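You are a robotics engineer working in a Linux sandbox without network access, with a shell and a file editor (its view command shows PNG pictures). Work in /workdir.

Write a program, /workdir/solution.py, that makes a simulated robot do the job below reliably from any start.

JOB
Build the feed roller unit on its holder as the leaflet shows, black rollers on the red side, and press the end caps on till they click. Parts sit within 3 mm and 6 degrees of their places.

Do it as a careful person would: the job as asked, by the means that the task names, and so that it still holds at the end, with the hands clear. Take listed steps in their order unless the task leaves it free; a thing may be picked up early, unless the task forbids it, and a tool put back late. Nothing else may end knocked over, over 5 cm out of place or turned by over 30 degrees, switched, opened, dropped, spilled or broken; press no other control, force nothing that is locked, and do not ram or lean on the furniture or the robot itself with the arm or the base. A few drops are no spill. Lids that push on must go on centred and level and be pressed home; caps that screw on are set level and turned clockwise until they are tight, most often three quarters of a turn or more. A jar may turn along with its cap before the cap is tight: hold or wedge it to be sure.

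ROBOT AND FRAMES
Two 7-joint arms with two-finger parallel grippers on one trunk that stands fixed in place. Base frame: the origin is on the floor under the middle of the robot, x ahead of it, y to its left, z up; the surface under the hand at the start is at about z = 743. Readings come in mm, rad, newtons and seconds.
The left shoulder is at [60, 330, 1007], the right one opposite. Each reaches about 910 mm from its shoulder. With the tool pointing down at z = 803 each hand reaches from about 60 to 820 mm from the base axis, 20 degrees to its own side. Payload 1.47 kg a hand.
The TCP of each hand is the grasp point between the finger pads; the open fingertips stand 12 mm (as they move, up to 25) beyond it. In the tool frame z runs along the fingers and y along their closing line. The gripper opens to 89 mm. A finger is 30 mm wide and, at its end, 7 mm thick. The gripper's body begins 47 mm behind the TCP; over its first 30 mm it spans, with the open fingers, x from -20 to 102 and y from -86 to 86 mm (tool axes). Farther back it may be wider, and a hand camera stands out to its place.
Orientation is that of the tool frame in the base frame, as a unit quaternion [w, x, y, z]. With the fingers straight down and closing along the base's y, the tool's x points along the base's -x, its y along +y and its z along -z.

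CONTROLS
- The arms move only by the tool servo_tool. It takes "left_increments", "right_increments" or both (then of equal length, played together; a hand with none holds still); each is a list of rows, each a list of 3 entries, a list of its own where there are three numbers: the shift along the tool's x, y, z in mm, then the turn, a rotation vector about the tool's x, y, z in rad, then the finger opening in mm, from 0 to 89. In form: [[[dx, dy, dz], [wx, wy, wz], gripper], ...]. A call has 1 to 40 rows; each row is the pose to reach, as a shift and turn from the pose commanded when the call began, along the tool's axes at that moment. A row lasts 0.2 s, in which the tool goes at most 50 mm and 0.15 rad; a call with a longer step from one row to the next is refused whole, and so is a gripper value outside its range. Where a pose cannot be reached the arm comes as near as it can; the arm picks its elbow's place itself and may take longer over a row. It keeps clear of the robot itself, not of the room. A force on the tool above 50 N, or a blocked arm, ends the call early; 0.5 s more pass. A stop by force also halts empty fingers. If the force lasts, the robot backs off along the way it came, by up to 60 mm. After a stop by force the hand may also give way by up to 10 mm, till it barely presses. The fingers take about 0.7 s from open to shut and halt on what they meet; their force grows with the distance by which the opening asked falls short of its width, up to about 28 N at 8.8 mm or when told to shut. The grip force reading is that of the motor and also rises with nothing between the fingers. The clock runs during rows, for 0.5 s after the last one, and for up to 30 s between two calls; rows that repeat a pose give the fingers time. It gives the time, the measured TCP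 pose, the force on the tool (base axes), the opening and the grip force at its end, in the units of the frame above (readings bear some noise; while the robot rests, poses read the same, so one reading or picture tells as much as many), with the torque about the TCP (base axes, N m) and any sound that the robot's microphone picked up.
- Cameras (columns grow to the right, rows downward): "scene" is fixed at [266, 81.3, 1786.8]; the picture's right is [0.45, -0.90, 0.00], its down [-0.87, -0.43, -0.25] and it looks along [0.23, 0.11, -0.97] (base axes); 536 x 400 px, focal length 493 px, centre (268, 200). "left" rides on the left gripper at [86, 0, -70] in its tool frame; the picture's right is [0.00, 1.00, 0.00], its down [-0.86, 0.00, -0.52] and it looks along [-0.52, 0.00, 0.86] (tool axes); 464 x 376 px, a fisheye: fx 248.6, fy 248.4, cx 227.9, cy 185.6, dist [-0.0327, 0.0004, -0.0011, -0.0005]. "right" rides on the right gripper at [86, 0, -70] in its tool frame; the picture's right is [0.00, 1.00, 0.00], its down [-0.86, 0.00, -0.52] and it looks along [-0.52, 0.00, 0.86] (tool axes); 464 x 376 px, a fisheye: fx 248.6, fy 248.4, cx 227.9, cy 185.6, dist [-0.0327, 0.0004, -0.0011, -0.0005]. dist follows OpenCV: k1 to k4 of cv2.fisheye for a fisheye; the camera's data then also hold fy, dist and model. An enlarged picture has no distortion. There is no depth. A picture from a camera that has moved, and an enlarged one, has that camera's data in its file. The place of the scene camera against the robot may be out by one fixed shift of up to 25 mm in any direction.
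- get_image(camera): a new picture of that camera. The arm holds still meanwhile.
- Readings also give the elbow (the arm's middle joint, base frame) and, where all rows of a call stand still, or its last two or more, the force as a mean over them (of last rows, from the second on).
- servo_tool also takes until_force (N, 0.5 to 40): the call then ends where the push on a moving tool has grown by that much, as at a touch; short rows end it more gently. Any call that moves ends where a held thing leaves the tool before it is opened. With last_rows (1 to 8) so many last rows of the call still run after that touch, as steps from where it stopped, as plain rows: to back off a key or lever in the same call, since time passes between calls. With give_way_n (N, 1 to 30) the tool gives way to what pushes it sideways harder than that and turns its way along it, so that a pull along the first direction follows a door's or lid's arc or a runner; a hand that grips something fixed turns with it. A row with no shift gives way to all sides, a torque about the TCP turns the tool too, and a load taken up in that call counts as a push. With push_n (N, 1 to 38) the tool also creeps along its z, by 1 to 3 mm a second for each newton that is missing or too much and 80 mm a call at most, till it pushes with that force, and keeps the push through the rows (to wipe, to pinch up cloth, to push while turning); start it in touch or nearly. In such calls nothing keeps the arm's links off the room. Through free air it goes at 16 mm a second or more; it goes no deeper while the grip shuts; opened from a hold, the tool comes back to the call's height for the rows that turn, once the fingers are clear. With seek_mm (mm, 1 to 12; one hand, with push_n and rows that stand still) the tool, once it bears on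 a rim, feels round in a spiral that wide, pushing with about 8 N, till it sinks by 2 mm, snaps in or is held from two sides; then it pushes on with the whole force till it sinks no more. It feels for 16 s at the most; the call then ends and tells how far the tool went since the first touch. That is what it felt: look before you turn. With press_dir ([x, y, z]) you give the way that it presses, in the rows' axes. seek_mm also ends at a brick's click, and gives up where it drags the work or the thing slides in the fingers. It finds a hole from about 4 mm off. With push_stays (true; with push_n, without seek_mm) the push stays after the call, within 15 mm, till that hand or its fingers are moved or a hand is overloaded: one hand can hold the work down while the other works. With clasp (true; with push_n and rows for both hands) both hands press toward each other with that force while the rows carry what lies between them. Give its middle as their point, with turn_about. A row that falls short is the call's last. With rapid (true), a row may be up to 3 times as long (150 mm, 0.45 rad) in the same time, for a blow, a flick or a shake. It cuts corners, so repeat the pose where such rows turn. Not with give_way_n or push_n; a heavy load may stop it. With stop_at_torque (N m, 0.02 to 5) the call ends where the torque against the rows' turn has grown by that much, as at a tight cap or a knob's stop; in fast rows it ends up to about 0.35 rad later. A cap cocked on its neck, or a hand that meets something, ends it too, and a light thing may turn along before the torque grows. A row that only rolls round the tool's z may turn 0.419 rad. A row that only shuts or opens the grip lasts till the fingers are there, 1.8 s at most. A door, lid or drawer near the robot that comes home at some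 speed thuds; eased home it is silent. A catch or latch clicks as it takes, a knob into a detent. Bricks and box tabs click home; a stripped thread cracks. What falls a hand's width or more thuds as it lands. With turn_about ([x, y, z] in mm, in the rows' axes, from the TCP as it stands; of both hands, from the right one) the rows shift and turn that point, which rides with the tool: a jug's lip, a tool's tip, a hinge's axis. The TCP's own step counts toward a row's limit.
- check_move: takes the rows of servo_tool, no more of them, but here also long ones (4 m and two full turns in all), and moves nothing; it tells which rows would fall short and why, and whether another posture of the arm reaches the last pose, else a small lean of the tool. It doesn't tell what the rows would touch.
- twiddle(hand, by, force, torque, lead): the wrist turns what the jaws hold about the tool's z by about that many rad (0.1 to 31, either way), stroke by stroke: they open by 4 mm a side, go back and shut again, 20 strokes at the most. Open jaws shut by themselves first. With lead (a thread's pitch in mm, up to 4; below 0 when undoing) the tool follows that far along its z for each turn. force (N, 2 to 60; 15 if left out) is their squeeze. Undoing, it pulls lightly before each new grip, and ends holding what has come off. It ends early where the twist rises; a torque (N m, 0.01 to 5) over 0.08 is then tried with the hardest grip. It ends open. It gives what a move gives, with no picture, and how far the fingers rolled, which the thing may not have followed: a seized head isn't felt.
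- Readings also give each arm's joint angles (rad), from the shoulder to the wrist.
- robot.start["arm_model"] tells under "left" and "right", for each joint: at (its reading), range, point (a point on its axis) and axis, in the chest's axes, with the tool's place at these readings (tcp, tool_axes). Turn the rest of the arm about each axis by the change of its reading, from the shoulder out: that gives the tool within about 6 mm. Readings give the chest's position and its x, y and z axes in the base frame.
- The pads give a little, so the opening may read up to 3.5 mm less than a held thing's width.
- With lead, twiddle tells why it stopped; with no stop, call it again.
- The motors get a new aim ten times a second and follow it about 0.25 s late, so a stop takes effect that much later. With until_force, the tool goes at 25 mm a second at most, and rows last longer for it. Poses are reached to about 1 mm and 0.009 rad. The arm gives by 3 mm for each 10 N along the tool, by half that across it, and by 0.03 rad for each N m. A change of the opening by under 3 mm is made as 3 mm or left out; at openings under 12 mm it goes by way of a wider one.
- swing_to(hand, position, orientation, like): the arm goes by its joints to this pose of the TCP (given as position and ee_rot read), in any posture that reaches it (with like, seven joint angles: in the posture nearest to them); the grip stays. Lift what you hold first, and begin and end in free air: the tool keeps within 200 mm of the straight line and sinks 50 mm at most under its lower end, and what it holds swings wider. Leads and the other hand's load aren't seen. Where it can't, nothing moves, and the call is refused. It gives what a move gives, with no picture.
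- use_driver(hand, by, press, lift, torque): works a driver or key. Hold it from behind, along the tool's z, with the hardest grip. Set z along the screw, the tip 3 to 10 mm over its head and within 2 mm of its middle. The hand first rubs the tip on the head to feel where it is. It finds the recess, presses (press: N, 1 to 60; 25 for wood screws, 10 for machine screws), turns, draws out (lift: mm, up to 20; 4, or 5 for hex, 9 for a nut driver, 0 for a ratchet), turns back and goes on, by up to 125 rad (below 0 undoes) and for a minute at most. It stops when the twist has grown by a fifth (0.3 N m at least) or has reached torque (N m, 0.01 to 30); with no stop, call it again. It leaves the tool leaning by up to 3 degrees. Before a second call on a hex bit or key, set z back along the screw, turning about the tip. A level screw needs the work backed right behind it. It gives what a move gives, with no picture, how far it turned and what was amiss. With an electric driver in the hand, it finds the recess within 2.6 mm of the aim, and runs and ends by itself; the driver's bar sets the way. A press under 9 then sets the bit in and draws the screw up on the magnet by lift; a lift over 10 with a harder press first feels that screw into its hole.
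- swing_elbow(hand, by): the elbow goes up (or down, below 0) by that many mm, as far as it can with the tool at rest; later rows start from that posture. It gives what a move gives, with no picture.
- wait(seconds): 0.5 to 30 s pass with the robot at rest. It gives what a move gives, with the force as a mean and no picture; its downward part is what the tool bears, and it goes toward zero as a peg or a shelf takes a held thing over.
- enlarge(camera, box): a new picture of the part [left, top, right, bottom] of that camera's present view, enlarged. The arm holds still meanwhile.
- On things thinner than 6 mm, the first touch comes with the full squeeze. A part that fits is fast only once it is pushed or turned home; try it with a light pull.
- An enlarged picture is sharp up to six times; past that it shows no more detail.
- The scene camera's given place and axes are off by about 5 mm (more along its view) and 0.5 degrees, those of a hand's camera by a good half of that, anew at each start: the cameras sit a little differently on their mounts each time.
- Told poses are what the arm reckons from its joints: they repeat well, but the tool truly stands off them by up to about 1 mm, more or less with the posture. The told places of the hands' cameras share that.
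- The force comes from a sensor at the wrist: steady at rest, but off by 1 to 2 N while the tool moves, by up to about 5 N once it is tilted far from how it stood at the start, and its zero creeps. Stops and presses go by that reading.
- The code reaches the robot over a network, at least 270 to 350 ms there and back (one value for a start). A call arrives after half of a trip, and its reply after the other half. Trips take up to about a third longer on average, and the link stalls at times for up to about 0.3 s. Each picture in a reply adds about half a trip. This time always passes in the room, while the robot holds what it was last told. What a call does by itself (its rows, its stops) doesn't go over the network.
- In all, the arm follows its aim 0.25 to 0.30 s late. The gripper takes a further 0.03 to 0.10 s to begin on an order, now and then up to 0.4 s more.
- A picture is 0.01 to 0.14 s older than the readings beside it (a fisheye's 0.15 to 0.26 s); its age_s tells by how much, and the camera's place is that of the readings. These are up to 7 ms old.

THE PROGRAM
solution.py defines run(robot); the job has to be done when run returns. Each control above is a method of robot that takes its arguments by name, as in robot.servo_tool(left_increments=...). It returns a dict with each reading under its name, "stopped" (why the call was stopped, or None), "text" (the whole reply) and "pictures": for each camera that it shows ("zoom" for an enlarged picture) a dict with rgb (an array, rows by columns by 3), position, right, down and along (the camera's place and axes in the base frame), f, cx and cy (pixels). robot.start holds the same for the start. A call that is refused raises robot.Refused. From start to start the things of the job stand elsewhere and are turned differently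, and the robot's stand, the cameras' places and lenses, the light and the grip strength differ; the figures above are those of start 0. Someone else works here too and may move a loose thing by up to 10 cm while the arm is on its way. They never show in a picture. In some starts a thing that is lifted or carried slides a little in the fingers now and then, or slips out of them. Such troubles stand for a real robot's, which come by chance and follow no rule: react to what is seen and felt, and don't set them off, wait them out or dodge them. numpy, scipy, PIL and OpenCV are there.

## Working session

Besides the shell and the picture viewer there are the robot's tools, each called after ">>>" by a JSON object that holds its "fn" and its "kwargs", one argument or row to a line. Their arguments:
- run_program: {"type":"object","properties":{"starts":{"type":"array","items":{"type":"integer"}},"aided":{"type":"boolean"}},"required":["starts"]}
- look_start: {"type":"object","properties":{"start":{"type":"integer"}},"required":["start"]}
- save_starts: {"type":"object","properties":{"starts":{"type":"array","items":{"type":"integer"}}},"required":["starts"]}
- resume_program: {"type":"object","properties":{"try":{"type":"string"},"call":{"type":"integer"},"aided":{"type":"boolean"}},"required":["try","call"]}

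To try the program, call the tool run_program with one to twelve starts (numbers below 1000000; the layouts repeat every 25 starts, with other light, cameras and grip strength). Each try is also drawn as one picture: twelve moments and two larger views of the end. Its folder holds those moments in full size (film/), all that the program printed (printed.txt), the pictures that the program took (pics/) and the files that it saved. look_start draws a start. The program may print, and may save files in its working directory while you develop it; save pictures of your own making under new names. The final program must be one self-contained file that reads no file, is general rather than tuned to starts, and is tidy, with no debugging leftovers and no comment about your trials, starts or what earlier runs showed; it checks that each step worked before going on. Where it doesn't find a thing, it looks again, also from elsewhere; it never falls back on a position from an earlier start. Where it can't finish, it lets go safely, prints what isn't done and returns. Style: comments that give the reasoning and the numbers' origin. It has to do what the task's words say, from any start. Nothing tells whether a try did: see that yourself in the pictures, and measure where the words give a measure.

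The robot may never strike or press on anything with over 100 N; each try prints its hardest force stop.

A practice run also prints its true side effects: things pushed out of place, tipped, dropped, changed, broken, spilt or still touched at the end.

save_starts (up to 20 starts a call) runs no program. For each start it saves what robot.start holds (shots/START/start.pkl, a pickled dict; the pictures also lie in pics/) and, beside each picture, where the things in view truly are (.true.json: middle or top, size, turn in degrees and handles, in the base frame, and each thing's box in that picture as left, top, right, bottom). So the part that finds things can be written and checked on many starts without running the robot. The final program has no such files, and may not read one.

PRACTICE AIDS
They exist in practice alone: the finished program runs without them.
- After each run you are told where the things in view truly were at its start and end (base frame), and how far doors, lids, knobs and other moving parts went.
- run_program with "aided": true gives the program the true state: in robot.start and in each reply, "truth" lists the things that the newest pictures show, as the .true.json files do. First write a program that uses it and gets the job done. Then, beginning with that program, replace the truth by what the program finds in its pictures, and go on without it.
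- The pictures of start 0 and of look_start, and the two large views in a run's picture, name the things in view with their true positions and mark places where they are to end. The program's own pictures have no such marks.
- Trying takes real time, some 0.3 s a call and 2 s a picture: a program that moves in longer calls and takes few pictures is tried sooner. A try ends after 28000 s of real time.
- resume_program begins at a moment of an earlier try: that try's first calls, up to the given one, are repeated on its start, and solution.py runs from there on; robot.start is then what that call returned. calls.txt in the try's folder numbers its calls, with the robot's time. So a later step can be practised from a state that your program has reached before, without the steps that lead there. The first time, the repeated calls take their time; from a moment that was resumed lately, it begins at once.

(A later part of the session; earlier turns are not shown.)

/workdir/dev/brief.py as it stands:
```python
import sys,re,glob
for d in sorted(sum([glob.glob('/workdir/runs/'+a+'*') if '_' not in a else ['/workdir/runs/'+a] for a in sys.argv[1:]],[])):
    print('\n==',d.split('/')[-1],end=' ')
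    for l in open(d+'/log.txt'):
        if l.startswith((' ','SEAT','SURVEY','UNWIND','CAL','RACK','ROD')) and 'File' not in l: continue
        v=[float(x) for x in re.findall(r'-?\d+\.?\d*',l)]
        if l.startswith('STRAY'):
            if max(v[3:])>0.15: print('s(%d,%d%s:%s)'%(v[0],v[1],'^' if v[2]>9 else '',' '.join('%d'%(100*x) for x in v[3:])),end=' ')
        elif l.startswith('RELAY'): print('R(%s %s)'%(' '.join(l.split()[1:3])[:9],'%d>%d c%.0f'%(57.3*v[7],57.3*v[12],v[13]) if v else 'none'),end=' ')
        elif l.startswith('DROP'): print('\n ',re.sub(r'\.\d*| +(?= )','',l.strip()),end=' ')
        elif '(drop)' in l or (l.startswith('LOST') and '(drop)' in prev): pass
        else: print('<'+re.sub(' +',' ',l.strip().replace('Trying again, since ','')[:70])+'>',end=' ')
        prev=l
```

```bash
cd /workdir && python3 dev/brief.py 016 2>&1 | head -300
```

```text
== 016_start10 R(short ste 0>0 c4) 
  DROP shaft [19 -0 69] s(0,-118:3 91) s(0,-117:21 81) R(shaft lef 21>21 c11) s(-119,179:9 82) s(-119,179:25 82) 
  DROP shaft [-43 147 259] s(-142,181:12 82) s(-142,181:24 86) 
  DROP bearing plate [-195 109 52] s(-210,120:77) s(-210,120:78) 
  DROP short steel spacer [ 13 90 100] s(17,93:25 42 35) s(16,94:21 40 39) R(short ste 0>0 c8) s(-80,179:28 44 42) s(-78,179:27 39 17) R(short ste 56>-33 c2) s(2,177:49 13 15) <the right hand was stopped on its way (stopped in row 8 (right hand): > <LOST short steel spacer [535.23 -25.19 94.03]> s(-5,126:39 17 17) 
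  DROP black roller [47 63 92] s(82,103:64 9 9) 
  DROP white roller [-159 92 127 ] s(-160,91:60 11 17) 
  DROP white roller [-84 27 183 ] s(-288,3:74 22 28) 
  DROP pillar [-48 -44 168] s(-40,-128:24 73) s(-41,-128:16 65) R(pillar ri 6>6 c9) s(-19,138:20 72) s(-18,139:19 71) 
  DROP pillar [-84 8 169] s(-52,147:19 62) s(112,-42:0 17) s(-52,147:22 67) <the bearing plate slipped out of the fingers.> <LOST bearing plate [614.71 169.87 12.45]> s(211,37:83) s(212,37:82) 
  DROP bearing plate [ 40 34 184] s(149,75:69) s(147,74:81) 
  DROP blue wheel [-59 34 183] <Stopped: no blue wheel is to be seen. Not done: step 11: blue wheel on> 
== 016_start11 R(short ste 0>0 c2) 
  DROP short steel spacer [ 9 60 183] s(31,123:37 20 12) 
  DROP white roller [-36 50 184] s(-39,192:55 13 15) 
  DROP long brass spacer [-22 151 51] <the long brass spacer is not where it was.> s(-41,228:12 59 67) s(-43,230:13 59 59) R(long bras -33>56 c2) s(87,168:11 53 65) s(87,168:9 54 48) R(long bras 56>-33 c2) s(-19,179:57 27 27) 
  DROP pillar [ 54 0 128] s(74,-55:18) s(99,-36:17) <the pillar does not go on.> s(-74,167:18 66) s(-74,167:18 62) s(170,24:0 16) s(-218,-306:2 18) <UNSEEN step 9: pillar on the red side True> s(-219,-306:1 18) <Stopped: no pillar is to be seen. Not done: step 9: pillar on the plai> 
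== 016_start12 R(long bras 0>0 c4) 
  DROP shaft [182 -55 155] 
  DROP short steel spacer [-40 -62 143 ] s(-92,-65:42 21 33) 
  DROP pillar [ 91 -23 61] s(143,-3:16 59) s(144,16:19 63) R(pillar le 0>0 c6) s(39,180:14 67) s(39,180:17 67) 
  DROP pillar [ 10 104 105] s(37,183:11 64) s(37,183:17 65) 
  DROP end cap [ 6 86 184] s(41,53:28 17 54 74) s(40,54:9 12 56 74) R(end cap -6>-6 c15) s(19,138:32 8 44 63) s(19,139:16 9 26 66) R(end cap -33>56 c2) s(13,29^:7 7 22 24) s(-54,146:99 62 39 12) s(11,30^:7 2 24 20) R(end cap none) R(end cap none) <The feed roller unit is built, and both end caps clicked.> 
== 016_start13 R(end cap 0>0 c4) 
  DROP shaft [176 -74 195] s(333,-60:0 38) s(355,-99:1 43) R(shaft lef 0>0 c7) <the left hand was stopped on its way (stopped in row 27 (left hand): t> <LOST shaft [493.38 -4.62 39.91]> s(15,81:23 78) s(15,80:22 78) 
  DROP long brass spacer [-55 -54 171] s(-10,-65:56 19 17) 
  DROP black roller [ 69 60 138] s(30,229:5 57 59) s(28,226:8 68 41) R(black rol -33>56 c1) s(38,120:63 12 11) 
  DROP short steel spacer [272 -12 91] s(332,-31:21 36 31) s(332,-29:25 46 39) R(short ste 56>-33 c2) s(-12,-82:2 4 19) s(53,116:47 22 16) 
  DROP short steel spacer [-13 41 184] s(137,-69:38 20 10) 
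  DROP pillar [-54 0 175] s(-217,-24:10 80) s(157,-89:1 19) s(-217,-23:18 73) 
  DROP bearing plate [-39 36 185] s(13,84:72) s(13,82:77) R(bearing p 28>28 c6) 
  DROP blue wheel [-60 35 184] <Stopped: no blue wheel is to be seen. Not done: step 11: blue wheel on> 
== 016_start14 
  DROP shaft [-220 1 137] s(-261,91:7 60) s(-254,83:20 66) R(shaft rig 21>21 c8) s(220,40:24 87) s(220,40:25 87) 
  DROP bearing plate [-47 37 184] s(-75,89:73) s(-75,88:77) R(bearing p 0>0 c2) s(218,20:85) s(219,19:85) 
  DROP white roller [-167 -107 93] s(-135,-109:76 15 15) 
  DROP pillar [-91 16 75] s(-218,-196:1 53) s(-220,-195:20 70) 
  DROP pillar [-167 -130 209 ] s(-100,40:15 61) s(-99,39:18 69) 
  DROP bearing plate [151 26 171] s(160,86:76) s(155,85:84) <the end cap is not where it was.> <The feed roller unit is built, and both end caps clicked.> 
== 016_start16 
  DROP shaft [-121 -40 156] s(-111,24:6 74) s(-116,18:14 81) R(shaft rig 21>21 c10) s(119,156:20 77) s(120,160:22 78) 
  DROP shaft [ 27 6 227] s(-196,-269:0 17) s(-196,-269:0 17) <Stopped: no shaft is to be seen. Not done: step 2: shaft on the plain > 
```

```bash
cd /workdir && cat src/a_head.py src/b_vision.py src/c_arm.py
```

```text
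"""Builds the feed roller unit on its holder."""
import re
from contextlib import suppress
from copy import copy
from functools import cached_property

import cv2
import numpy as np
from scipy.ndimage import map_coordinates
from scipy.optimize import least_squares
from scipy.spatial import cKDTree
from scipy.spatial.transform import Rotation
EXPLAINED, STEPS, RAW = [], [], []  # dev


# --------------------------------------------------------------------------------------
# Geometry and pictures
# --------------------------------------------------------------------------------------

UP = np.array([0.0, 0.0, 1.0])


def unit(v):
    return v / np.maximum(np.linalg.norm(v, axis=-1, keepdims=True), 1e-9)


def wrap(angle):
    return (angle + np.pi) % (2 * np.pi) - np.pi


def heading(v):
    return np.arctan2(v[1], v[0])


def turn(vector):
    return Rotation.from_rotvec(vector).as_matrix()


def turn_z(angle):
    c, s = np.cos(angle), np.sin(angle)
    return np.array([[c, -s, 0.0], [s, c, 0.0], [0.0, 0.0, 1.0]])


class Pose:
    """A place and three axes (the columns of R)."""

    def __init__(self, p=(0.0, 0.0, 0.0), R=None):
        self.p = np.array(p, float)
        self.R = np.eye(3) if R is None else R

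    def __call__(self, points):
        return np.asarray(points, float) @ self.R.T + self.p

    def __mul__(self, other):
        return Pose(self(other.p), self.R @ other.R)

    def inverse(self):
        return Pose(-self.p @ self.R, self.R.T)

    def local(self, points):
        return (np.asarray(points, float) - self.p) @ self.R

    def moved(self, shift):
        return Pose(self.p + shift, self.R)

    def nudged(self, change):
        """Shifted by change[:3] and turned by change[3:] about its own place, in outer axes."""
        return Pose(self.p + change[:3], turn(change[3:]) @ self.R)

    def tilt(self):
        return np.arccos(np.clip(self.R[2, 2], -1, 1))


class Picture:
    """A picture with its camera; `mount` corrects the told place of that camera."""

    def __init__(self, data, mount=None):
        self.told = Pose(data["position"], np.column_stack([data["right"], data["down"], data["along"]]))
        self.eye = self.told * mount if mount else self.told
        self.rgb = np.asarray(data["rgb"])
        self.size = np.array(self.rgb.shape[1::-1])
        self.f = np.array([data["f"], data.get("fy", data["f"])])
        # The told centre counts from the picture's corner, array indices from a pixel's middle.
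        self.centre = np.array([data["cx"], data["cy"]]) - 0.5
        self.dist = data["dist"] if data.get("model") == "fisheye" else None

    def _stretch(self, angle):
        return 1 + sum(k * angle ** (2 * i + 2) for i, k in enumerate(self.dist))

    def project(self, points, eye=None):
        q = (eye or self.eye).local(points)
        if self.dist is None:
            return self.centre + self.f * q[..., :2] / np.maximum(q[..., 2:], 1e-3)
        angle = np.arctan2(np.linalg.norm(q[..., :2], axis=-1, keepdims=True), q[..., 2:])
        angle = np.minimum(angle, 1.5)
        return self.centre + self.f * unit(q[..., :2]) * angle * self._stretch(angle)

    def rays(self, pixels):
        q = (np.asarray(pixels, float) - self.centre) / self.f
        ahead = np.ones_like(q[..., :1])
        if self.dist is not None:
            angle = bent = np.linalg.norm(q, axis=-1, keepdims=True)
            for _ in range(5):
                angle = bent / self._stretch(angle)
            q, ahead = unit(q) * np.sin(angle), np.cos(angle)
        return unit(np.concatenate([q, ahead], -1)) @ self.eye.R.T

    def on_plane(self, pixels, point, normal=UP):
        rays = self.rays(pixels)
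        return self.eye.p + rays * ((point - self.eye.p) @ normal / (rays @ normal))[..., None]

    def scale(self, point):
        """Pixels for each mm at that point."""
        return self.f[0] / self.eye.local(point)[2]

    def inside(self, pixels, margin=2):
        return np.all((pixels >= margin) & (pixels <= self.size - 1 - margin), -1)

    def colours(self, points):
        """The colours seen at those points; NaN outside the picture."""
        pixels = self.project(points)
        at = np.clip(np.round(pixels), 0, self.size - 1).astype(int)
        return np.where(self.inside(pixels, 0)[..., None], self.rgb[at[..., 1], at[..., 0]], np.nan)

    @cached_property
    def edges(self):
        """Sub-pixel edge points and their normals, from the colour channel that shows each best."""
        # The square root evens out the contrast between dark and bright parts.
        smooth = cv2.GaussianBlur(np.sqrt(self.rgb.astype(np.float32) + 12) * 22, (0, 0), 1.1)
        gx, gy = (cv2.Sobel(smooth, cv2.CV_32F, i, 1 - i) for i in (1, 0))
        best = np.argmax(gx ** 2 + gy ** 2, 2)[..., None]
        gx, gy = (np.take_along_axis(g, best, 2)[..., 0] for g in (gx, gy))
        strength = np.hypot(gx, gy)
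        # Most of a picture is plain, so a low quantile of the slope measures its grain.
        grain = max(np.percentile(strength, 35), 2.0)
        rows, cols = np.nonzero(cv2.Canny((8 * gx).astype(np.int16), (8 * gy).astype(np.int16),
                                          8 * 2.4 * grain, 8 * 4.2 * grain, L2gradient=True))
        normals = unit(np.column_stack([gx[rows, cols], gy[rows, cols]]).astype(float))
        points = np.column_stack([cols, rows]).astype(float)
        before, at, after = (map_coordinates(strength, (points + s * normals).T[::-1], order=1)
                             for s in (-1, 0, 1))
        peak = np.clip(0.5 * (after - before) / np.maximum(2 * at - before - after, 1e-3), -0.7, 0.7)
        return points + peak[:, None] * normals, normals

    @cached_property
    def edge_tree(self):
        return cKDTree(self.edges[0])

    @cached_property
    def edge_gaps(self):
        """For each of 12 directions, the distance of each pixel to an edge that runs that way."""
        points, normals = self.edges
        at = np.clip(np.round(points), 0, self.size - 1).astype(int)
        gaps = []
        for angle in np.arange(12) * np.pi / 12:
            alike = np.abs(normals @ [np.cos(angle), np.sin(angle)]) > np.cos(np.radians(18))
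            blank = np.ones(self.size[::-1], np.uint8)
            blank[at[alike, 1], at[alike, 0]] = 0
            gaps.append(np.minimum(cv2.distanceTransform(blank, cv2.DIST_L2, 3), 50))
        return gaps

    def draw(self, outline, pose):
        """Pixels and normals of an outline (points and tangents in a thing's own frame)."""
        pixels = self.project(pose(outline[:, :3]))
        along = unit(self.project(pose(outline[:, :3] + 0.05 * outline[:, 3:])) - pixels)
        return pixels, np.column_stack([-along[:, 1], along[:, 0]])

    def pair(self, pixels, normals, gate):
        """For each drawn point the nearest edge point that runs the same way, and whether there is one."""
        points, edge_normals = self.edges
        if len(points) < 30 or not len(pixels):
            return pixels, np.zeros(len(pixels), bool)
        gap, index = self.edge_tree.query(pixels, k=20)
        gap[np.abs(np.einsum("nkd,nd->nk", edge_normals[index], normals)) < np.cos(np.radians(25))] = np.inf
        found = points[index[np.arange(len(index)), gap.argmin(1)]]
        across = np.abs(np.sum((found - pixels) * normals, 1))
        return found, (gap.min(1) < gate + 1) & (across < gate)

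    def search(self, outline, pose, reach, slack=2.0, count=1):
        """Pixel shifts (up to `reach`) that lay the outline on edges, each with its share of support."""
        pixels, normals = self.draw(outline, pose)
        n = int(min(reach, self.size.max()))
        votes = np.zeros((2 * n + 1, 2 * n + 1), np.float32)
        bins = np.round(np.arctan2(normals[:, 1], normals[:, 0]) * 12 / np.pi).astype(int) % 12
        near = {b: np.exp(-0.5 * (self.edge_gaps[b] / np.float32(slack)) ** 2) for b in set(bins)}
        for (x, y), b in zip(np.round(pixels).astype(int), bins):
            x0, y0 = max(x - n, 0), max(y - n, 0)
            x1, y1 = min(x + n + 1, self.size[0]), min(y + n + 1, self.size[1])
            if x1 > x0 and y1 > y0:
                votes[y0 - y + n:y1 - y + n, x0 - x + n:x1 - x + n] += near[b][y0:y1, x0:x1]
        peaks = []
        for _ in range(count):
            _, top, _, where = cv2.minMaxLoc(votes)
            peaks.append((np.array(where) - n, top / max(len(pixels), 1)))
            cv2.circle(votes, where, int(2 * slack) + 1, 0, -1)
        return peaks


def fit(pictures, shape, pose, freedom, gate=4.0):
    """Moves a shape till its outline lies on the pictures' edges. Gives its pose and its support.

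    `shape(eye)` is the outline seen from a place in the thing's own frame. Each row of `freedom`
    is a way in which the pose may change (shift and turn), as large as that change is likely to be.
    The support is the share of the outline that ends within 1.2 px of an edge.
    """
    freedom = np.asarray(freedom, float)
    amounts = np.zeros(len(freedom))
    support = 0.0
    for width in (gate, gate, 0.7 * gate, 0.5 * gate, 2.0, 1.5, 1.2):
        now = pose.nudged(amounts @ freedom)
        slopes, misses, hits, total = [np.eye(len(freedom))], [-amounts], 0, 0
        for picture in pictures:
            outline = shape(now.local(picture.eye.p))
            pixels, normals = picture.draw(outline, now)
            found, good = picture.pair(pixels, normals, width)
            hits += good.sum()
            # An outline that is mostly out of view must not pass on a few points.
            total += max(picture.inside(pixels).sum(), 0.6 * len(pixels))
            miss = np.sum((found - pixels) * normals, 1)[good]
            weight = 1 / np.sqrt(1 + (2.5 * miss / width) ** 2)
            moved = [picture.project(now.nudged(1e-3 * way)(outline[good, :3])) for way in freedom]
            slopes.append(weight[:, None] * np.column_stack(
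                [1e3 * np.sum((m - pixels[good]) * normals[good], 1) for m in moved]))
            misses.append(weight * miss)
        support = hits / max(total, 1)
        amounts += np.linalg.lstsq(np.vstack(slopes), np.concatenate(misses), rcond=None)[0]
    return pose.nudged(amounts @ freedom), support


def locate(picture, shape, guesses, freedom, reach, slack=2.0, tries=3):
    """Looks for a shape within `reach` mm of each guessed pose, at the guess's height, and fits it."""
    starts = []
    for guess in guesses:
        outline = shape(guess.local(picture.eye.p))
        if len(outline) < 8:
            continue
        middle = guess(outline[:, :3].mean(0))
        for shift, share in picture.search(outline, guess, reach * abs(picture.scale(middle)), slack, tries):
            starts.append((share, guess.moved(picture.on_plane(picture.project(middle) + shift, middle) - middle)))
    starts.sort(key=lambda start: -start[0])
    fits = [fit([picture], shape, start, freedom, 2 * slack) for _, start in starts[:tries]]
    return max(fits, key=lambda result: result[1], default=(guesses[0], 0.0))


def shifts(size, *ways):
    return [np.r_[size * np.asarray(way, float), 0, 0, 0] for way in ways]


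def turns(size, *axes):
    return [np.r_[0, 0, 0, size * np.asarray(axis, float)] for axis in axes]


SLIDE = shifts(10, (1, 0, 0), (0, 1, 0))
SLIDE_AND_TURN = SLIDE + turns(0.05, UP)


def circle(radius, z, x=0.0, count=36):
    a = (np.arange(count) + 0.5) * 2 * np.pi / count
    c, s = np.cos(a), np.sin(a)
    return np.column_stack([x + radius * c, radius * s, np.full(count, z), -s, c, 0 * a])


def line(a, b, count):
    a, b = np.asarray(a, float), np.asarray(b, float)
    points = a + ((np.arange(count) + 0.5) / count)[:, None] * (b - a)
    return np.hstack([points, np.tile(unit(b - a), (count, 1))])


def rectangle(x0, x1, y0, y1, z, step):
    corners = np.array([(x0, y0, z), (x1, y0, z), (x1, y1, z), (x0, y1, z)], float)
    return np.vstack([line(a, b, int(np.linalg.norm(b - a) / step) + 1)
                      for a, b in zip(corners, np.roll(corners, -1, 0))])


# --------------------------------------------------------------------------------------
# Arms
# --------------------------------------------------------------------------------------
# A stance of the tool is (x, y, z, azimuth, lean). The azimuth is the side on which the hand's
# camera stands; the lean tips the fingers toward that side. The pads stay upright at any lean,
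# so a leaning hand still holds a part upright, and it reaches up to 140 mm farther.

# From arm_model: shoulder to wrist when stretched, and the wrist's place behind and beside the TCP.
ARM_LENGTH, WRIST_BEHIND, WRIST_BESIDE = 648.9, 247.0, 76.0
# The last joint turns 175 degrees either way from "camera outward"; the elbow's swing uses up 35.
MAX_TWIST = np.radians(140)
# With more slack than this the wrist is within 230 mm of the shoulder, and the elbow sinks.
CRAMPED = 420.0


class Trouble(Exception):
    """Something did not work out, but may at another try."""


class Slip(Trouble):
    """A part has left the fingers."""


class GiveUp(Exception):
    """The job cannot be finished."""


def tool_pose(stance):
    c, s = np.cos(stance[4]), np.sin(stance[4])
    return Pose(stance[:3], turn_z(stance[3]) @ np.array([[c, 0, s], [0, -1, 0], [s, 0, -c]]))


def stance_for(point, in_tool, azimuth, lean):
    """The stance that brings a point of the tool frame to a point of the room."""
    axes = tool_pose([0, 0, 0, azimuth, lean]).R
    return np.r_[point - axes @ np.asarray(in_tool, float), azimuth, lean]


def raised(stance, height):
    return stance + [0, 0, height, 0, 0]


def finger_length(opening):
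    """Fingertips beyond the TCP: they swing on 57 mm links, from 25 mm at 16 mm open to 12 at 89."""
    return np.sqrt(57.0 ** 2 - ((opening - 16) / 2) ** 2) - 32.0


def hand_boxes(inner, outer):
    """The hand as boxes (x0, x1, |y|0, |y|1, z0, z1), its fingers anywhere between two openings.

    Sizes are from the robot's description and from side views of the gripper.
    """
    tip, a, b = finger_length(inner), inner / 2, outer / 2
    return np.array([
        (-15, 15, a, b + 7, tip - 13, tip),  # fingertips
        (-15, 15, a, b + 14, tip - 42, tip - 12),  # fingers
        (-17, 17, a, b + 21, tip - 56, tip - 41),  # hinges
        (-17, 17, a, b + 39, tip - 66, tip - 54),  # links
        (-17, 17, a, 57 + 0.34 * outer, -100, tip - 64),  # knuckles
        (-34, 34, 0, 56, -160, -47),  # body
        (-59, -33, 0, 20, -128, -84),  # box on its back
        (33, 85, 0, 10, -135, -82),  # camera strut
        (72, 116, 0, 18, -102, -60),  # camera
        (-50, 50, 0, 55, -300, -160),  # flange and wrist
    ], float)


class Arm:
    def __init__(self, cell, side):
        self.cell, self.side = cell, side
        self.sign = 1 if side == "left" else -1
        self.shoulder = np.add(cell.readings["chest position"], [60.0, 330.0 * self.sign, 0.0])
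        self.opening = 89.0
        self.lens = Picture(cell.call("get_image", camera=side)["pictures"][side])
        self.told_mount = self.pose.inverse() * self.lens.told
        self.sent = Pose()  # all moves asked for, summed up
        self.mount = Pose()  # correction of the told camera, found by calibration
        self.holder = None  # the holder's pose as this arm's joints reckon it

    def reading(self, name):
        return np.array(self.cell.readings[f"{self.side}_{name}"], float)

    @property
    def pose(self):
        return Pose(self.reading("position"), Rotation.from_quat(np.roll(self.reading("ee_rot"), -1)).as_matrix())

    @property
    def eye(self):
        return self.pose * self.told_mount * self.mount

    @property
    def stance(self):
        pose = self.pose
        azimuth = heading(pose.R[:, 1]) + np.pi / 2
        # The wrist's rolls tell on which side of its stop the hand is, and so which way it can turn.
        about = heading(pose.p - self.reading("elbow")) + self.sign * self.reading("joint angles")[[4, 6]].sum()
        return np.r_[pose.p, about + wrap(azimuth - about), np.arctan2(pose.R[2, 0], -pose.R[2, 2])]

    def outward(self, point):
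        return heading(point[:2] - self.shoulder[:2])

    def unwound(self, stance):
        out = self.outward(stance)
        return np.r_[stance[:3], out + wrap(stance[3] - out), stance[4]]

    def wrist(self, stance):
        pose = tool_pose(stance)
        on_axis = pose([0, 0, -WRIST_BEHIND])
        back = self.shoulder - on_axis
        return on_axis + WRIST_BESIDE * unit(back - (back @ pose.R[:, 2]) * pose.R[:, 2])

    def slack(self, stance):
        """How much farther the arm could stretch."""
        return ARM_LENGTH - np.linalg.norm(self.wrist(stance) - self.shoulder)

    def bend(self, stance):
        """How far the tool points below the forearm's line, with the elbow on top. Below 0 the arm has to wind up."""
        span, axis = self.wrist(stance) - self.shoulder, tool_pose(stance).R[:, 2]
        slope = np.arcsin(unit(span)[2]) - np.arccos(min(np.linalg.norm(span) / ARM_LENGTH, 1))
        return np.sin(slope) * axis[:2] @ unit(span[:2]) - np.cos(slope) * axis[2]

    def reaches(self, stance, slack=14.0):
        return self.slack(stance) > slack and abs(wrap(stance[3] - self.outward(stance))) < MAX_TWIST

    def within_reach(self, stance):
        """The stance, drawn level toward the shoulder as far as is needed to reach it."""
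        stance = np.array(stance, float)
        for _ in range(4):
            stance[:2] += max(4.0 - self.slack(stance), 0) * unit(self.shoulder[:2] - stance[:2])
        return stance

    def is_at(self, stance):
        miss = self.pose.inverse() * tool_pose(stance)
        return np.linalg.norm(miss.p) < 3 and Rotation.from_matrix(miss.R).magnitude() < 0.03

    def holds(self, hold):
        """The pads give, so a held part reads up to 3.5 mm too narrow; empty fingers shut right up."""
        return self.opening == 0 and hold.narrowest - 4.5 < self.reading("width") < hold.width + 2

    def boxes(self):
        width = float(self.reading("width"))
        return hand_boxes(*sorted([width, self.opening or width]))

    def wound_up(self):
        """Over many moves the upper arm rolls away, which lowers the elbow and eats up the wrist's range."""
        return np.any(np.abs(self.reading("joint angles")[[2, 4]]) > [0.9, 1.5])

    def unwind(self, stance):
        """Swings to the stance with the elbow on top."""
        out = self.outward(stance)
        quaternion = np.roll(Rotation.from_matrix(tool_pose(stance).R).as_quat(), 1)
        self.cell.call("swing_to", hand=self.side, position=stance[:3].tolist(), orientation=quaternion.tolist(),
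                       like=[float(q) for q in (-self.sign * out, 0, 0, 2, 0, 1.2, self.sign * (stance[3] - out))])

    def path(self, stances, step=45.0):
        """One stance for each row: straight legs that start and end gently, so no corner is cut."""
        rows = []
        for a, b in zip(stances, stances[1:]):
            length = max(np.linalg.norm(b[:3] - a[:3]) / step, np.linalg.norm(b[3:] - a[3:]) / 0.135)
            speeds = np.ones(max(int(np.ceil(length)), 1))
            if step > 10 and length > 0.3:
                speeds = np.r_[0.4, np.ones(int(np.ceil(max(length - 0.8, 0)))), 0.4]
            rows += [self.within_reach(a + (b - a) * t) for t in np.cumsum(speeds) / speeds.sum()]
        return rows

    def play(self, stances, **options):
        """Runs the rows, in as many calls as they need. Tells whether all of them ran.

        The rows count from the measured pose, so each call also makes up for what the last fell short.
        """
        stances = list(stances)
        while stances:
            start, rows, last = self.pose.inverse(), [], Pose()
            while stances and len(rows) < 40 and Rotation.from_matrix(last.R).magnitude() < 2.8:
                step = last.inverse() * start * tool_pose(stances[0])
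                twist = Rotation.from_matrix(step.R).as_rotvec()
                # A row may go 50 mm and 0.15 rad; a longer step is split.
                parts = np.ceil(max(np.linalg.norm(step.p) / 49, np.linalg.norm(twist) / 0.145, 1))
                if parts == 1:
                    stances.pop(0)
                last = last * Pose(step.p / parts, turn(twist / parts))
                rows.append([last.p.tolist(), Rotation.from_matrix(last.R).as_rotvec().tolist(), float(self.opening)])
            self.sent = self.sent * last
            if self.cell.call("servo_tool", **{f"{self.side}_increments": rows}, **options)["stopped"]:
                return False
        return True

    def move(self, *stances, step=45.0, settle=0, **options):
        rows = self.path([self.stance] + [self.unwound(s) for s in stances], step)
        return self.play(rows + rows[-1:] * settle, **options)

    def rise(self, height, step=20.0):
        return self.move(raised(self.stance, height), step=step)

    def retrace(self, mark):
        """Takes back all that was asked since `sent` read `mark`: a bent arm springs back without scraping."""
        back = self.sent.inverse() * mark
        twist = Rotation.from_matrix(back.R).as_rotvec()
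        rows = [[(t * back.p).tolist(), (t * twist).tolist(), float(self.opening)] for t in np.linspace(0.1, 1, 10)]
        self.cell.call("servo_tool", **{f"{self.side}_increments": rows})

    def grip(self, opening):
        self.opening = opening
        self.cell.call("servo_tool", **{f"{self.side}_increments": [[[0, 0, 0], [0, 0, 0], float(opening)]] * 2})
        return float(self.reading("width"))

    def snapshot(self):
        return Picture(self.cell.call("get_image", camera=self.side)["pictures"][self.side], self.mount)

    def zoom(self, points, margin):
        """An enlarged picture of those points and `margin` mm around them."""
        eye = self.eye
        around = margin * np.array([eye.R[:, 0], -eye.R[:, 0], eye.R[:, 1], -eye.R[:, 1]])
        pixels = self.lens.project((np.atleast_2d(points)[:, None] + around).reshape(-1, 3), eye)
        # A box under a sixth of the picture's width shows no more detail.
        half = np.clip(np.ptp(pixels, axis=0).max() / 2, self.lens.size[0] / 12, self.lens.size[1] / 2 - 1)
        middle = np.clip((pixels.min(0) + pixels.max(0)) / 2, half + 0.5, self.lens.size - half - 0.5)
        box = np.r_[middle - half, middle + half].tolist()
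        return Picture(self.cell.call("enlarge", camera=self.side, box=box)["pictures"]["zoom"], self.mount)


class Cell:
    """The link to the robot, with its newest readings."""

    def __init__(self, robot):
        self.robot = robot
        self.readings = dict(robot.start)
        self.replies = []  # dev
        self.clicks = 0
        self.arms = [Arm(self, "left"), Arm(self, "right")]

    def call(self, control, **arguments):
        try:
            reply = getattr(self.robot, control)(**arguments)
        except self.robot.Refused as refusal:
            raise Trouble(f"{control} was refused: {refusal}") from refusal
        self.readings.update(reply)
        self.replies.append(reply["text"])  # dev
        self.clicks += bool(re.search(r"heard:.*(snap|click)", reply["text"]))
        return reply
```

```bash
cd /workdir && cat src/d_parts.py src/e_find.py
```

```text
# --------------------------------------------------------------------------------------
# The things (sizes in mm, measured in calibrated close-ups)
# --------------------------------------------------------------------------------------
# The holder's frame lies in the middle of its top; x points to the red side, y to the red label.
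HOLDER_HEIGHT, SHAFT_X = 26.0, 20.0
LABEL = np.array([38.0, 28.6, 0.0])
HOLDER_OUTLINE = np.vstack([rectangle(-75, 75, -40, 40, 0, 5), rectangle(5.8, 70.2, 19.9, 37.3, 0, 2.5),
                            circle(4.4, -1.6, SHAFT_X, 20), circle(4.4, -1.6, -SHAFT_X, 20)])
HOLDER_CORNERS = np.array([(x, y, 0) for x in (-75, 75) for y in (-40, 40)], float)


def holder_shape(_eye):
    return HOLDER_OUTLINE


def block_points(length, width, height):
    """Points over the top and the sides of a block, as obstacles (x, y, z, radius)."""
    x, y = length / 2, width / 2
    rings = [rectangle(-x, x, -y, y, z, step) for z, step in ((height, 2.5), (height / 2, 8), (0, 10))]
    rings += [rectangle(-x + d, x - d, -y + d, y - d, height, 12) for d in np.arange(12, y, 12)]
    return np.vstack(rings)[:, :4] * [1, 1, 1, 0]


class Kind:
    """A sort of thing. Its own frame lies in the middle of its underside, z up.

    `bands` says how its top looks: (from radius, to radius, colour, least share of that colour).
    By its `colours` it is found however it lies.
    """

    is_rod = False
    foil_for = ()  # if it is large and flat: the colours of parts that can be made out on it

    def __init__(self, name, count, colours, width, height, bands):
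        self.name, self.count, self.colours, self.bands = name, count, colours.split(), bands
        self.length, self.width, self.height = width, width, height

    def top_shape(self, eye):
        """The outline without the lower part of a rod, which a rack or other parts hide."""
        outline = self.shape(eye)
        return outline[outline[:, 2] > self.height - 25]

    def held_shape(self, eye):
        """The outline without the upper part of a rod, which the hand hides."""
        outline = self.shape(eye)
        return outline[outline[:, 2] < 30]

    def guesses(self, spot):
        """The poses that it may have when its bands are seen around that spot."""
        return [Pose(spot - self.height * UP)]

    def resting(self, spot, tilt=0.0, yaw=0.0):
        """Its pose on a spot of the mat: upright, on its side with its top toward `yaw`, or upside down."""
        axes = turn_z(yaw) @ turn([0, tilt, 0])
        middle = spot + UP * (self.width if on_side(tilt) else self.height) / 2
        return Pose(middle - axes[:, 2] * self.height / 2, axes)


def on_side(tilt):
    return abs(np.cos(tilt)) < 0.5


class Turned(Kind):
    """A round part, given by the (radius, height) of its rims and those of its hole, from the bottom up."""

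    def __init__(self, name, count, colours, profile, bands=(), hole=None, toothed=False):
        self.profile = np.array(profile, float)
        super().__init__(name, count, colours, 2 * self.profile[:, 0].max(), self.profile[-1, 1], bands)
        if hole is None:  # a bore for the shaft: 9.4 mm wide, with a 1 mm chamfer
            hole = [(4.7, self.height - 1.05), (5.7, self.height)]
        self.hole = np.array(hole or [(0, 0)], float)
        self.all_rims, self.plain_rims = (np.vstack([circle(r, z, count=int(22 + 2 * r)) for r, z in rims if r])
                                          for rims in (profile + hole, hole if toothed else profile + hole))
        self.is_rod = self.height > 3 * self.width
        if self.is_rod:
            self.bulk = np.array([(0, 0, z, self.width / 2) for z in np.arange(self.height - 4, 0, -5)])
        else:
            self.bulk = np.vstack([circle(self.width / 2, z, count=int(0.7 * self.width))
                                   for z in (self.height, self.height / 2, 0)])[:, :4] * [1, 1, 1, 0]

    def shape(self, eye):
        aside = np.hypot(*eye[:2])
        side_view = aside > 1.5 * abs(eye[2] - self.height / 2)
        outline = [self.all_rims if side_view else self.plain_rims]
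        for (r0, z0), (r1, z1) in zip(self.profile, self.profile[1:]):
            if r0 == r1 and (side_view or self.is_rod) and aside > 2 * r0:
                for side in (-1, 1):
                    flank = turn_z(heading(eye) + side * np.arccos(r0 / aside))[:, 0] * r0
                    count = int(3 + (z1 - z0) / 5)
                    outline.append(line(flank + z0 * UP, flank + z1 * UP, count + 10 * side_view))
        outline = np.vstack(outline)
        # A point is hidden if the line of sight passes through the part.
        along = outline[:, None, :3] + unit(eye - outline[:, :3])[:, None] * np.geomspace(0.4, 60, 14)[:, None]
        r, z = np.hypot(along[..., 0], along[..., 1]), along[..., 2]
        solid = ((z > 0) & (z < self.height) & (r < np.interp(z, *self.profile.T[::-1]) - 0.03)
                 & (r > np.interp(z, *self.hole.T[::-1]) + 0.03))
        return outline[~solid.any(1)]


class Block(Kind):
    """A rectangular thing; its bands lie around a point `mark_x` along its length."""

    def __init__(self, name, count, colours, size, bands, mark_x=0.0, marks=()):
        super().__init__(name, count, colours, size[1], size[2], bands)
        self.length, self.mark_x = size[0], mark_x
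        self.outline = np.vstack([rectangle(-size[0] / 2, size[0] / 2, -size[1] / 2, size[1] / 2, size[2], 4), *marks])
        self.bulk = block_points(*size)

    def shape(self, _eye):
        return self.outline

    def guesses(self, spot):
        angles = np.radians(np.arange(0, 360 if self.mark_x else 180, 4))
        return [Pose(spot - turn_z(a) @ [self.mark_x, 0, self.height], turn_z(a)) for a in angles]


PILLAR_X = 54.0
STEEL = Turned("short steel spacer", 4, "grey white", [(7.5, 0.4), (7.5, 9.4), (6.9, 10)],
               [(0, 3.5, "hollow", 0.7), (5.2, 7.2, "grey", 0.55), (9.5, 12, "mat", 0.5)])
BRASS = Turned("long brass spacer", 2, "gold", [(7.5, 0.4), (7.5, 17.4), (6.9, 18)],
               [(0, 3.5, "hollow", 0.7), (5.2, 7.2, "gold", 0.6), (9.5, 12, "mat", 0.4)])
WHITE = Turned("white roller", 2, "grey white", [(19.5, 1.1), (19.5, 20.9), (18.3, 22)],
               [(7, 12, "grey", 0.8), (13, 18, "white", 0.8), (22, 25, "mat", 0.3)])
BLACK = Turned("black roller", 2, "dark white", [(19.5, 2.2), (19.5, 19.7), (18.4, 20.9), (12.7, 21.1), (12, 22)],
               [(7, 11, "grey", 0.75), (14, 18.5, "dark", 0.7), (22, 25, "mat", 0.3)])
YELLOW = Turned("yellow gear", 1, "gold", [(22, 0), (22, 12)],
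                [(7, 13, "gold", 0.8), (16, 19.5, "gold", 0.8), (24, 27, "mat", 0.3)], toothed=True)
BLUE = Turned("blue wheel", 1, "blue", [(14, 0), (14, 12)],
              [(6.5, 12.5, "blue", 0.8), (16, 19, "mat", 0.35)], toothed=True)
CAP = Turned("end cap", 2, "red", [(8, 0.5), (8, 11.8), (5, 14.3)],
             [(0, 3, "red", 0.6), (0, 7, "red", 0.75), (10.5, 13, "mat", 0.4)], hole=[(3.5, 0), (0, 10)])
SHAFT = Turned("shaft", 2, "grey white", [(3.5, 0), (4.5, 1), (4.5, 138.5), (3.5, 139.1), (3.5, 147), (2.5, 148.1)],
               hole=[])
PILLAR = Turned("pillar", 2, "dark", [(2.4, 0), (3.5, 1.1), (3.5, 8.9), (6, 9), (6, 91.7), (3.5, 92), (3.5, 99.6),
                                      (2.4, 100.7)], hole=[])
PLATE = Block("bearing plate", 2, "grey white", (132, 26, 12), [(6.3, 8, "gold", 0.5), (9.7, 12.3, "grey", 0.7)],
              SHAFT_X, [circle(r, 12, side * x, 24) for r, x in ((8.5, SHAFT_X), (5.85, SHAFT_X), (4.85, PILLAR_X))
                        for side in (-1, 1)])
RACK = Block("rack", 2, "white", (100, 60, 34), [(0, 27, "white", 0.7), (61, 66, "mat", 0.35)])
RACK.foil_for = ("dark", "gold", "red", "blue")
ON_THE_MAT = (STEEL, BRASS, WHITE, BLACK, YELLOW, BLUE, CAP, PLATE, RACK)
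# A rack holds a shaft and a pillar, this far from its middle and with their feet this high.
RACK_X, RACK_FLOOR = 24.0, 12.0
HOLDER = Block("holder", 1, "dark", (150, 80, HOLDER_HEIGHT), ())
HOLDER.foil_for = ("white", "gold", "red", "blue")
HOLDER.bulk = np.vstack([HOLDER.bulk] + [block_points(22, 24, 8) + [x, 0, 0, 0] for x in (-86, 86)])  # its lugs
# The leaflet is an A3 board that leans back by 25 degrees.
LEAFLET = Kind("leaflet", 1, "white", 420.0, 272.0, ())
LEAFLET.bulk = np.array([(x, -up * np.sin(0.42), up * np.cos(0.42), 8)
                         for x in np.linspace(-210, 210, 25) for up in np.linspace(0, 300, 18)])


# How high above a part's underside the fingers take it: flat parts by the fingertips' lower corner,
# clear of the mat; rods by the middle of the pads, with the rod's top clear of the palm.
GRIP_HEIGHT = {STEEL: 2.5, CAP: 2.5, PLATE: 3, YELLOW: 3, BLUE: 3, BRASS: 6, WHITE: 7, BLACK: 7,
               SHAFT: 112, PILLAR: 78}
HOLE_DEPTH, PIN_LENGTH = 20.0, 9.0
TIP_Z = SHAFT.height - HOLE_DEPTH


class Seat:
    """Where a part ends in the holder's frame, and how far it slides down to get there."""

    def __init__(self, step, kind, x, z, travel):
        self.kind, self.x, self.z, self.travel = kind, x, z, travel
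        self.name = f"step {step}: {kind.name}" + (" on the red side" if x > 0 else " on the plain side" if x else "")

    def pose(self, holder):
        return holder * Pose([self.x, 0, self.z])


def leaflet_seats():
    """The leaflet's steps 2 to 12. Of each pair, the first part goes on the red side."""
    seats, z = [Seat(2, SHAFT, x, -HOLE_DEPTH, HOLE_DEPTH) for x in (SHAFT_X, -SHAFT_X)], 0.0
    for step, kinds in enumerate(([PLATE], [STEEL, STEEL], [BLACK, WHITE], [BRASS, BRASS], [BLACK, WHITE],
                                  [STEEL, STEEL], [PILLAR, PILLAR], [PLATE], [YELLOW, BLUE], [CAP, CAP]), 3):
        if PILLAR in kinds:
            seats += [Seat(step, PILLAR, x, PLATE.height - PIN_LENGTH, PIN_LENGTH) for x in (PILLAR_X, -PILLAR_X)]
            z = PLATE.height + PILLAR.height - 2 * PIN_LENGTH  # the top plate rests on the pillars
        else:
            places = [0.0] if PLATE in kinds else [SHAFT_X, -SHAFT_X]
            seats += [Seat(step, kind, x, z, TIP_Z - z) for kind, x in zip(kinds, places)]
            z += kinds[0].height
    return seats


# --------------------------------------------------------------------------------------
# Finding things
# --------------------------------------------------------------------------------------

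def blobs(picture, mask, height):
    """Middle, direction, length and width of each patch of a mask, taken to lie at that height."""
    contours, _ = cv2.findContours(mask.astype(np.uint8), cv2.RETR_LIST, cv2.CHAIN_APPROX_NONE)
    for contour in contours:
        if len(contour) >= 12 and picture.rays(contour[:, 0])[:, 2].max() < -0.15:
            points = picture.on_plane(contour[:, 0], height * UP)
            middle, (a, b), angle = cv2.minAreaRect(points[:, :2].astype(np.float32))
            yield np.r_[middle, height], np.radians(angle + 90 * (a < b)), max(a, b), min(a, b)


def holder_in(picture, height):
    """The holder's pose and its support, starting from red patches the size of its label (64 x 17 mm)."""
    red, green, blue = np.moveaxis(picture.rgb.astype(float), 2, 0)
    mask = (red > 1.4 * green) & (red > 1.25 * blue) & (red > 45)
    results = [(None, 0.0)]
    # The table's height and the camera's are each uncertain by some 10 mm.
    for level in (height, height - 12, height + 12):
        for middle, angle, length, width in blobs(picture, mask, level):
            if 45 < length < 85 and 9 < width < 28:
                guesses = [Pose(middle - axes @ LABEL, axes) for axes in (turn_z(angle), turn_z(angle + np.pi))]
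                results.append(locate(picture, holder_shape, guesses, SLIDE_AND_TURN + shifts(5, UP), 8, 2.5))
    return max(results, key=lambda result: result[1])


def calibrate(pictures, poses):
    """The error of a hand camera's mount, and the holder's pose, from several views of the holder.

    Only the true mount makes views from different sides and leans agree on one place.
    """
    pairs = []
    for picture, pose in zip(pictures, poses):
        pixels, normals = picture.draw(HOLDER_OUTLINE, pose)
        found, good = picture.pair(pixels, normals, 1.5)
        pairs.append((picture, HOLDER_OUTLINE[good, :3], found[good], normals[good]))
    first = Pose(poses[0].p, turn_z(heading(poses[0].R[:, 0])))
    # Likely sizes: the holder is level; the mount is off by some 3 mm and 0.3 degrees.
    likely = np.array([50, 50, 50, 0.002, 0.002, 1, 3, 3, 3, 0.005, 0.005, 0.005])

    def misses(x):
        holder, mount = first.nudged(x[:6]), Pose().nudged(x[6:])
        return np.concatenate([
            np.sum((picture.project(holder(points), picture.told * mount) - found) * normals, 1)
            / picture.scale(holder.p) for picture, points, found, normals in pairs] + [x / likely])

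    result = least_squares(misses, np.zeros(12), x_scale=likely)
    holder = first.nudged(result.x[:6] * [1, 1, 1, 0, 0, 1])
    return Pose().nudged(result.x[6:]), holder, np.sqrt(np.mean(result.fun[:-12] ** 2))


def colour_masks(picture):
    """Sorts the pixels by colour. Tint and brightness vary from camera to camera, so they are judged against the mat."""
    red, green, blue = np.moveaxis(cv2.GaussianBlur(picture.rgb.astype(np.float32), (0, 0), 0.8) + 4, 2, 0)
    greenish = (green > 1.1 * red) & (green ** 2 > 1.3 * red * blue) & (green < 250)
    if greenish.mean() > 0.02:  # where white is white, the mat has 0.73 of its green in red and 0.88 in blue
        red, blue = (c * share / np.median((c / green)[greenish]) for c, share in ((red, 0.73), (blue, 0.88)))
    mat = (green > 1.13 * red) & (green > 1.03 * blue) & (blue > 0.62 * green)
    level = np.median(green[mat]) if mat.mean() > 0.02 else 130.0
    top, low = np.max([red, green, blue], 0), np.min([red, green, blue], 0)
    plain = (top < 1.35 * low) & ~mat
    return {"mat": mat,
            "grey": plain & (red > 0.55 * level),
            "white": plain & (red > 0.95 * level),
            "dark": (top < 0.85 * level) & (top < 1.35 * low + 8) & ~mat,
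            "hollow": mat | (red < 0.7 * level),
            "gold": (red > 1.3 * blue) & (green > 1.2 * blue) & (red > 0.86 * green) & (red < 1.75 * green),
            "red": (red > 1.45 * green) & (red > 1.35 * blue) & (green < 1.4 * blue),
            "blue": (blue > 1.45 * red) & (blue > 1.2 * green)}


def ring_kernel(inner, outer):
    n = int(outer) + 1
    radius = np.hypot(*np.mgrid[-n:n + 1, -n:n + 1])
    kernel = ((radius >= inner) & (radius <= outer)).astype(np.float32)
    return kernel / kernel.sum()


def colour_spots(picture, masks, kind, middle, span):
    """Places within `span` of a point of the mat where the colours around match a kind's top."""
    pitch = 1.5 if kind is RACK else 0.6
    steps = np.arange(-span - kind.bands[-1][1], span + kind.bands[-1][1], pitch)
    grid = middle + np.dstack([*np.meshgrid(steps, steps), np.full((len(steps),) * 2, kind.height)])
    pixels = picture.project(grid).astype(np.float32)
    score, enough = 0, True
    for inner, outer, colour, least in kind.bands:
        plan = cv2.remap(masks[colour].astype(np.float32), pixels, None, cv2.INTER_LINEAR)
        share = cv2.filter2D(plan, -1, ring_kernel(inner / pitch, outer / pitch), borderType=cv2.BORDER_CONSTANT)
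        score, enough = score + share * (0.3 if colour == "mat" else 1), enough & (share >= least)
    score = (score * enough).astype(np.float32)
    for _ in range(6):
        _, top, _, (col, row) = cv2.minMaxLoc(score)
        if top <= 0:
            return
        yield grid[row, col]
        cv2.circle(score, (col, row), int(0.7 * kind.width / pitch), 0, -1)


class Thing:
    def __init__(self, kind, pose, support=1.0):
        self.kind, self.pose, self.support = kind, pose, support
        self.propped = False  # it has fallen, and one of its ends may lie on something

    @property
    def stands(self):
        return self.pose.tilt() < 0.5 and not self.propped

    @property
    def middle(self):
        return self.pose([0, 0, self.kind.height / 2])

    def bulk(self):
        return np.column_stack([self.pose(self.kind.bulk[:, :3]), self.kind.bulk[:, 3]])


# Parts of one colour show few of their edges; a rack is so plain that other things half match it.
LEAST_SUPPORT = {WHITE: 0.35, YELLOW: 0.3, BLUE: 0.3, CAP: 0.4, RACK: 0.75}


def detect(picture, kinds, middle, span):
    """Things of these kinds that stand on the mat near a point: proposed by colour, confirmed by outline."""
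    masks, found = colour_masks(picture), []
    for kind in kinds:
        for spot in colour_spots(picture, masks, kind, middle, span):
            pose, support = locate(picture, kind.shape, kind.guesses(spot), SLIDE_AND_TURN, 25 if kind is RACK else 3)
            if support > LEAST_SUPPORT.get(kind, 0.5):
                # A view that cuts the thing off leaves its place in doubt, so a whole view outranks it.
                pixels, _ = picture.draw(kind.shape(pose.local(picture.eye.p)), pose)
                found.append(Thing(kind, pose, support * picture.inside(pixels).mean()))
    return sorted(found, key=lambda thing: -thing.support)


def cover(picture, things, margin):
    """The pixels that show these things or lie within `margin` mm of them."""
    mask = np.zeros(picture.size[::-1], np.uint8)
    for thing in things:
        bulk = thing.bulk()
        hull = cv2.convexHull(np.clip(picture.project(bulk[:, :3]), -1e4, 1e4).astype(np.int32))
        scale = picture.f[0] / np.linalg.norm(bulk[:, :3].mean(0) - picture.eye.p)
        cv2.fillConvexPoly(mask, hull, 1)
        cv2.polylines(mask, [hull], True, 1, int(1 + 2 * scale * (bulk[0, 3] + margin)))
    return mask > 0


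def unaccounted(picture, kind, known):
    """The pixels that have one of a kind's colours although no known thing of that colour is there."""
    masks = colour_masks(picture)
    mask = np.any([masks[colour] & ~cover(picture, [t for t in known if colour not in t.kind.foil_for], 2)
                   for colour in kind.colours], 0)
    # Shiny metal mirrors the mat in streaks, which are closed up.
    return cv2.morphologyEx(mask.astype(np.uint8), cv2.MORPH_CLOSE, np.ones((7, 7), np.uint8)) > 0


def strays(picture, kind, known, table):
    """Patches that may be a lost part. Each is given by its two ends, on the mat, the holder or a rack."""
    half = min(kind.width, kind.height) / 2 * UP
    for middle, angle, length, width in blobs(picture, unaccounted(picture, kind, known), table + half[2]):
        if width > 4 and 7 < length < 1.6 * max(kind.length, kind.height):
            ends = middle + np.outer([-0.5, 0.5], length * turn_z(angle)[:, 0])
            for thing in known:
                if thing.kind.foil_for:
                    above = picture.on_plane(picture.project(ends), thing.pose([0, 0, thing.kind.height]) + half)
                    if np.all(np.abs(thing.pose.local(above.mean(0))[:2]) < [thing.kind.length / 2, thing.kind.width / 2]):
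                        ends = above
            yield ends - half


def match_plan(evidence, pattern, area, pitch, angles):
    """Where a pattern fits best on a plane: the pose of its middle in that plane, and the share that fits.

    `evidence(points)` tells what is seen there; `area` is (x0, x1, y0, y1) and `pitch` the pattern's mm per cell.
    """
    x, y = np.meshgrid(np.arange(*area[:2], pitch), np.arange(*area[2:], pitch))
    results = []
    for angle in angles:
        grid = np.dstack([x, y, 0 * x]) @ turn_z(angle).T
        _, top, _, (col, row) = cv2.minMaxLoc(cv2.matchTemplate(evidence(grid), pattern, cv2.TM_CCORR))
        middle = (grid[row, col] + grid[row + len(pattern) - 1, col + pattern.shape[1] - 1]) / 2
        results.append((Pose(middle, turn_z(angle)), top / np.abs(pattern).sum()))
    return max(results, key=lambda result: result[1])


def lying_rod(picture, kind, ends, hides):
    """A rod on its side, by where it `hides` the mat: the streaks on its flanks would mislead an outline."""
    plane = Pose(ends.mean(0) + kind.width / 2 * UP, turn_z(heading(ends[1] - ends[0])))
    # Its outermost millimetre mirrors the mat, so it counts for nothing. The cells are half a millimetre.
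    pattern = np.ones((int(2 * kind.width) - 4, int(2 * kind.height) - 2), np.float32)
    pattern = np.pad(np.pad(pattern, ((3, 3), (1, 1))), 6, constant_values=-1)
    span = kind.height / 2 + max(kind.height - np.linalg.norm(ends[1] - ends[0]), 0) / 2 + 20
    place, support = match_plan(
        lambda grid: cv2.remap(hides, picture.project(plane(grid)).astype(np.float32), None, cv2.INTER_LINEAR),
        pattern, (-span, span, -22, 22), 0.5, np.radians(np.arange(-10, 10.1, 0.5)))
    place = plane * place
    poses = [kind.resting(place.p - kind.width / 2 * UP, np.pi / 2, heading(place.R[:, 0]) + half) for half in (0, np.pi)]

    def step(pose):
        """How much the rod's look changes at the shoulder, 9 mm from its top."""
        tip, body = (picture.colours(pose([(0, y, kind.height - z) for z in middle + np.arange(-1.5, 2)
                                           for y in np.arange(-5.5, 6, 0.5)])) for middle in (5, 13.5))
        return np.nansum(np.abs(tip - body))

    STEPS[:] = [step(p) / 276 for p in poses]  # dev
    return Thing(kind, max(poses, key=step), support)


def explain(picture, kind, ends, known):
    """The part that best explains such a patch, whichever way up it has come to rest."""
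    mat, free, spot = colour_masks(picture)["mat"], ~cover(picture, known, 2), ends.mean(0)
    new = unaccounted(picture, kind, known) | (free & ~mat)
    if kind.is_rod:  # only a piece of a shiny rod may show its colour, but the top of a standing one always does
        tops = picture.on_plane(picture.project(ends + kind.width / 2 * UP), spot + kind.height * UP)
        families = [[Pose(top - kind.height * UP) for top in tops]]
    elif kind is PLATE:
        families = [[kind.resting(spot, 0, yaw) for yaw in np.radians(np.arange(0, 180, 2))]]
    else:
        families = [[kind.resting(spot, tilt)] for tilt in ((0, np.pi) if kind is CAP else (0,))]
        families += [[kind.resting(spot, np.pi / 2, yaw + half) for yaw in np.radians(np.arange(0, 180, 10))]
                     for half in (0, np.pi)]
    things = [Thing(kind, *locate(picture, kind.shape, guesses, SLIDE_AND_TURN, max(10, kind.length / 4)))
              for guesses in families]
    if kind.is_rod and things[0].support < 0.55:  # the end of a lying rod alone gives up to 0.46
        things.append(lying_rod(picture, kind, ends, np.where(new & ~mat, 1, -1.0 * mat).astype(np.float32)))
    # Half an outline fits on any edge, such as the table's. A real part also fills it, and ends at it.
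    RAW[:] = [t.support for t in things]  # dev
    for thing in things:
        inside, around = cover(picture, [thing], 0), cover(picture, [thing], 6) & ~cover(picture, [thing], 2)
        thing.support *= new[inside].sum() / (inside.sum() + 1) * ((~new[around]).sum() / (around.sum() + 1)) ** 2
    EXPLAINED[:] = things  # dev
    return max(things, key=lambda thing: thing.support)


def mat_evidence(pictures, points):
    """For each point: 1 if some picture shows mat there, -1 if all show something else, 0 if unseen."""
    mat = seen = False
    for picture in pictures:
        pixels = picture.project(points).astype(np.float32)
        layers = np.dstack([colour_masks(picture)["mat"], picture.rgb.max(2) > 12]).astype(np.uint8)
        shown = cv2.remap(layers, pixels, None, cv2.INTER_NEAREST) > 0
        mat, seen = mat | shown[..., 0], seen | shown[..., 1]
    return np.where(mat, 1.0, -1.0 * seen).astype(np.float32)


def find_leaflet(pictures, holder):
    """The middle of the leaflet's lower edge: a gap of its width in the mat behind the holder."""
    pitch, border, depth = 3.0, 8, 20
    pattern = np.ones((depth + border, int(LEAFLET.width / pitch) + 2 * border), np.float32)
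    pattern[:depth, border:-border] = -0.5
    mat, area = holder.moved(-HOLDER_HEIGHT * UP), (-450, 450, -420, -60)
    x, y = np.meshgrid(np.arange(*area[:2], pitch), np.arange(*area[2:], pitch))
    plan = mat_evidence(pictures, mat(np.dstack([x, y, 0 * x])))
    place, _ = match_plan(
        lambda grid: cv2.remap(plan, ((grid[..., :2] - area[::2]) / pitch).astype(np.float32), None, cv2.INTER_LINEAR),
        pattern, area, pitch, np.radians(np.arange(-20, 21)))
    return mat * place * Pose([0, (depth - border) / 2 * pitch, 0])
```

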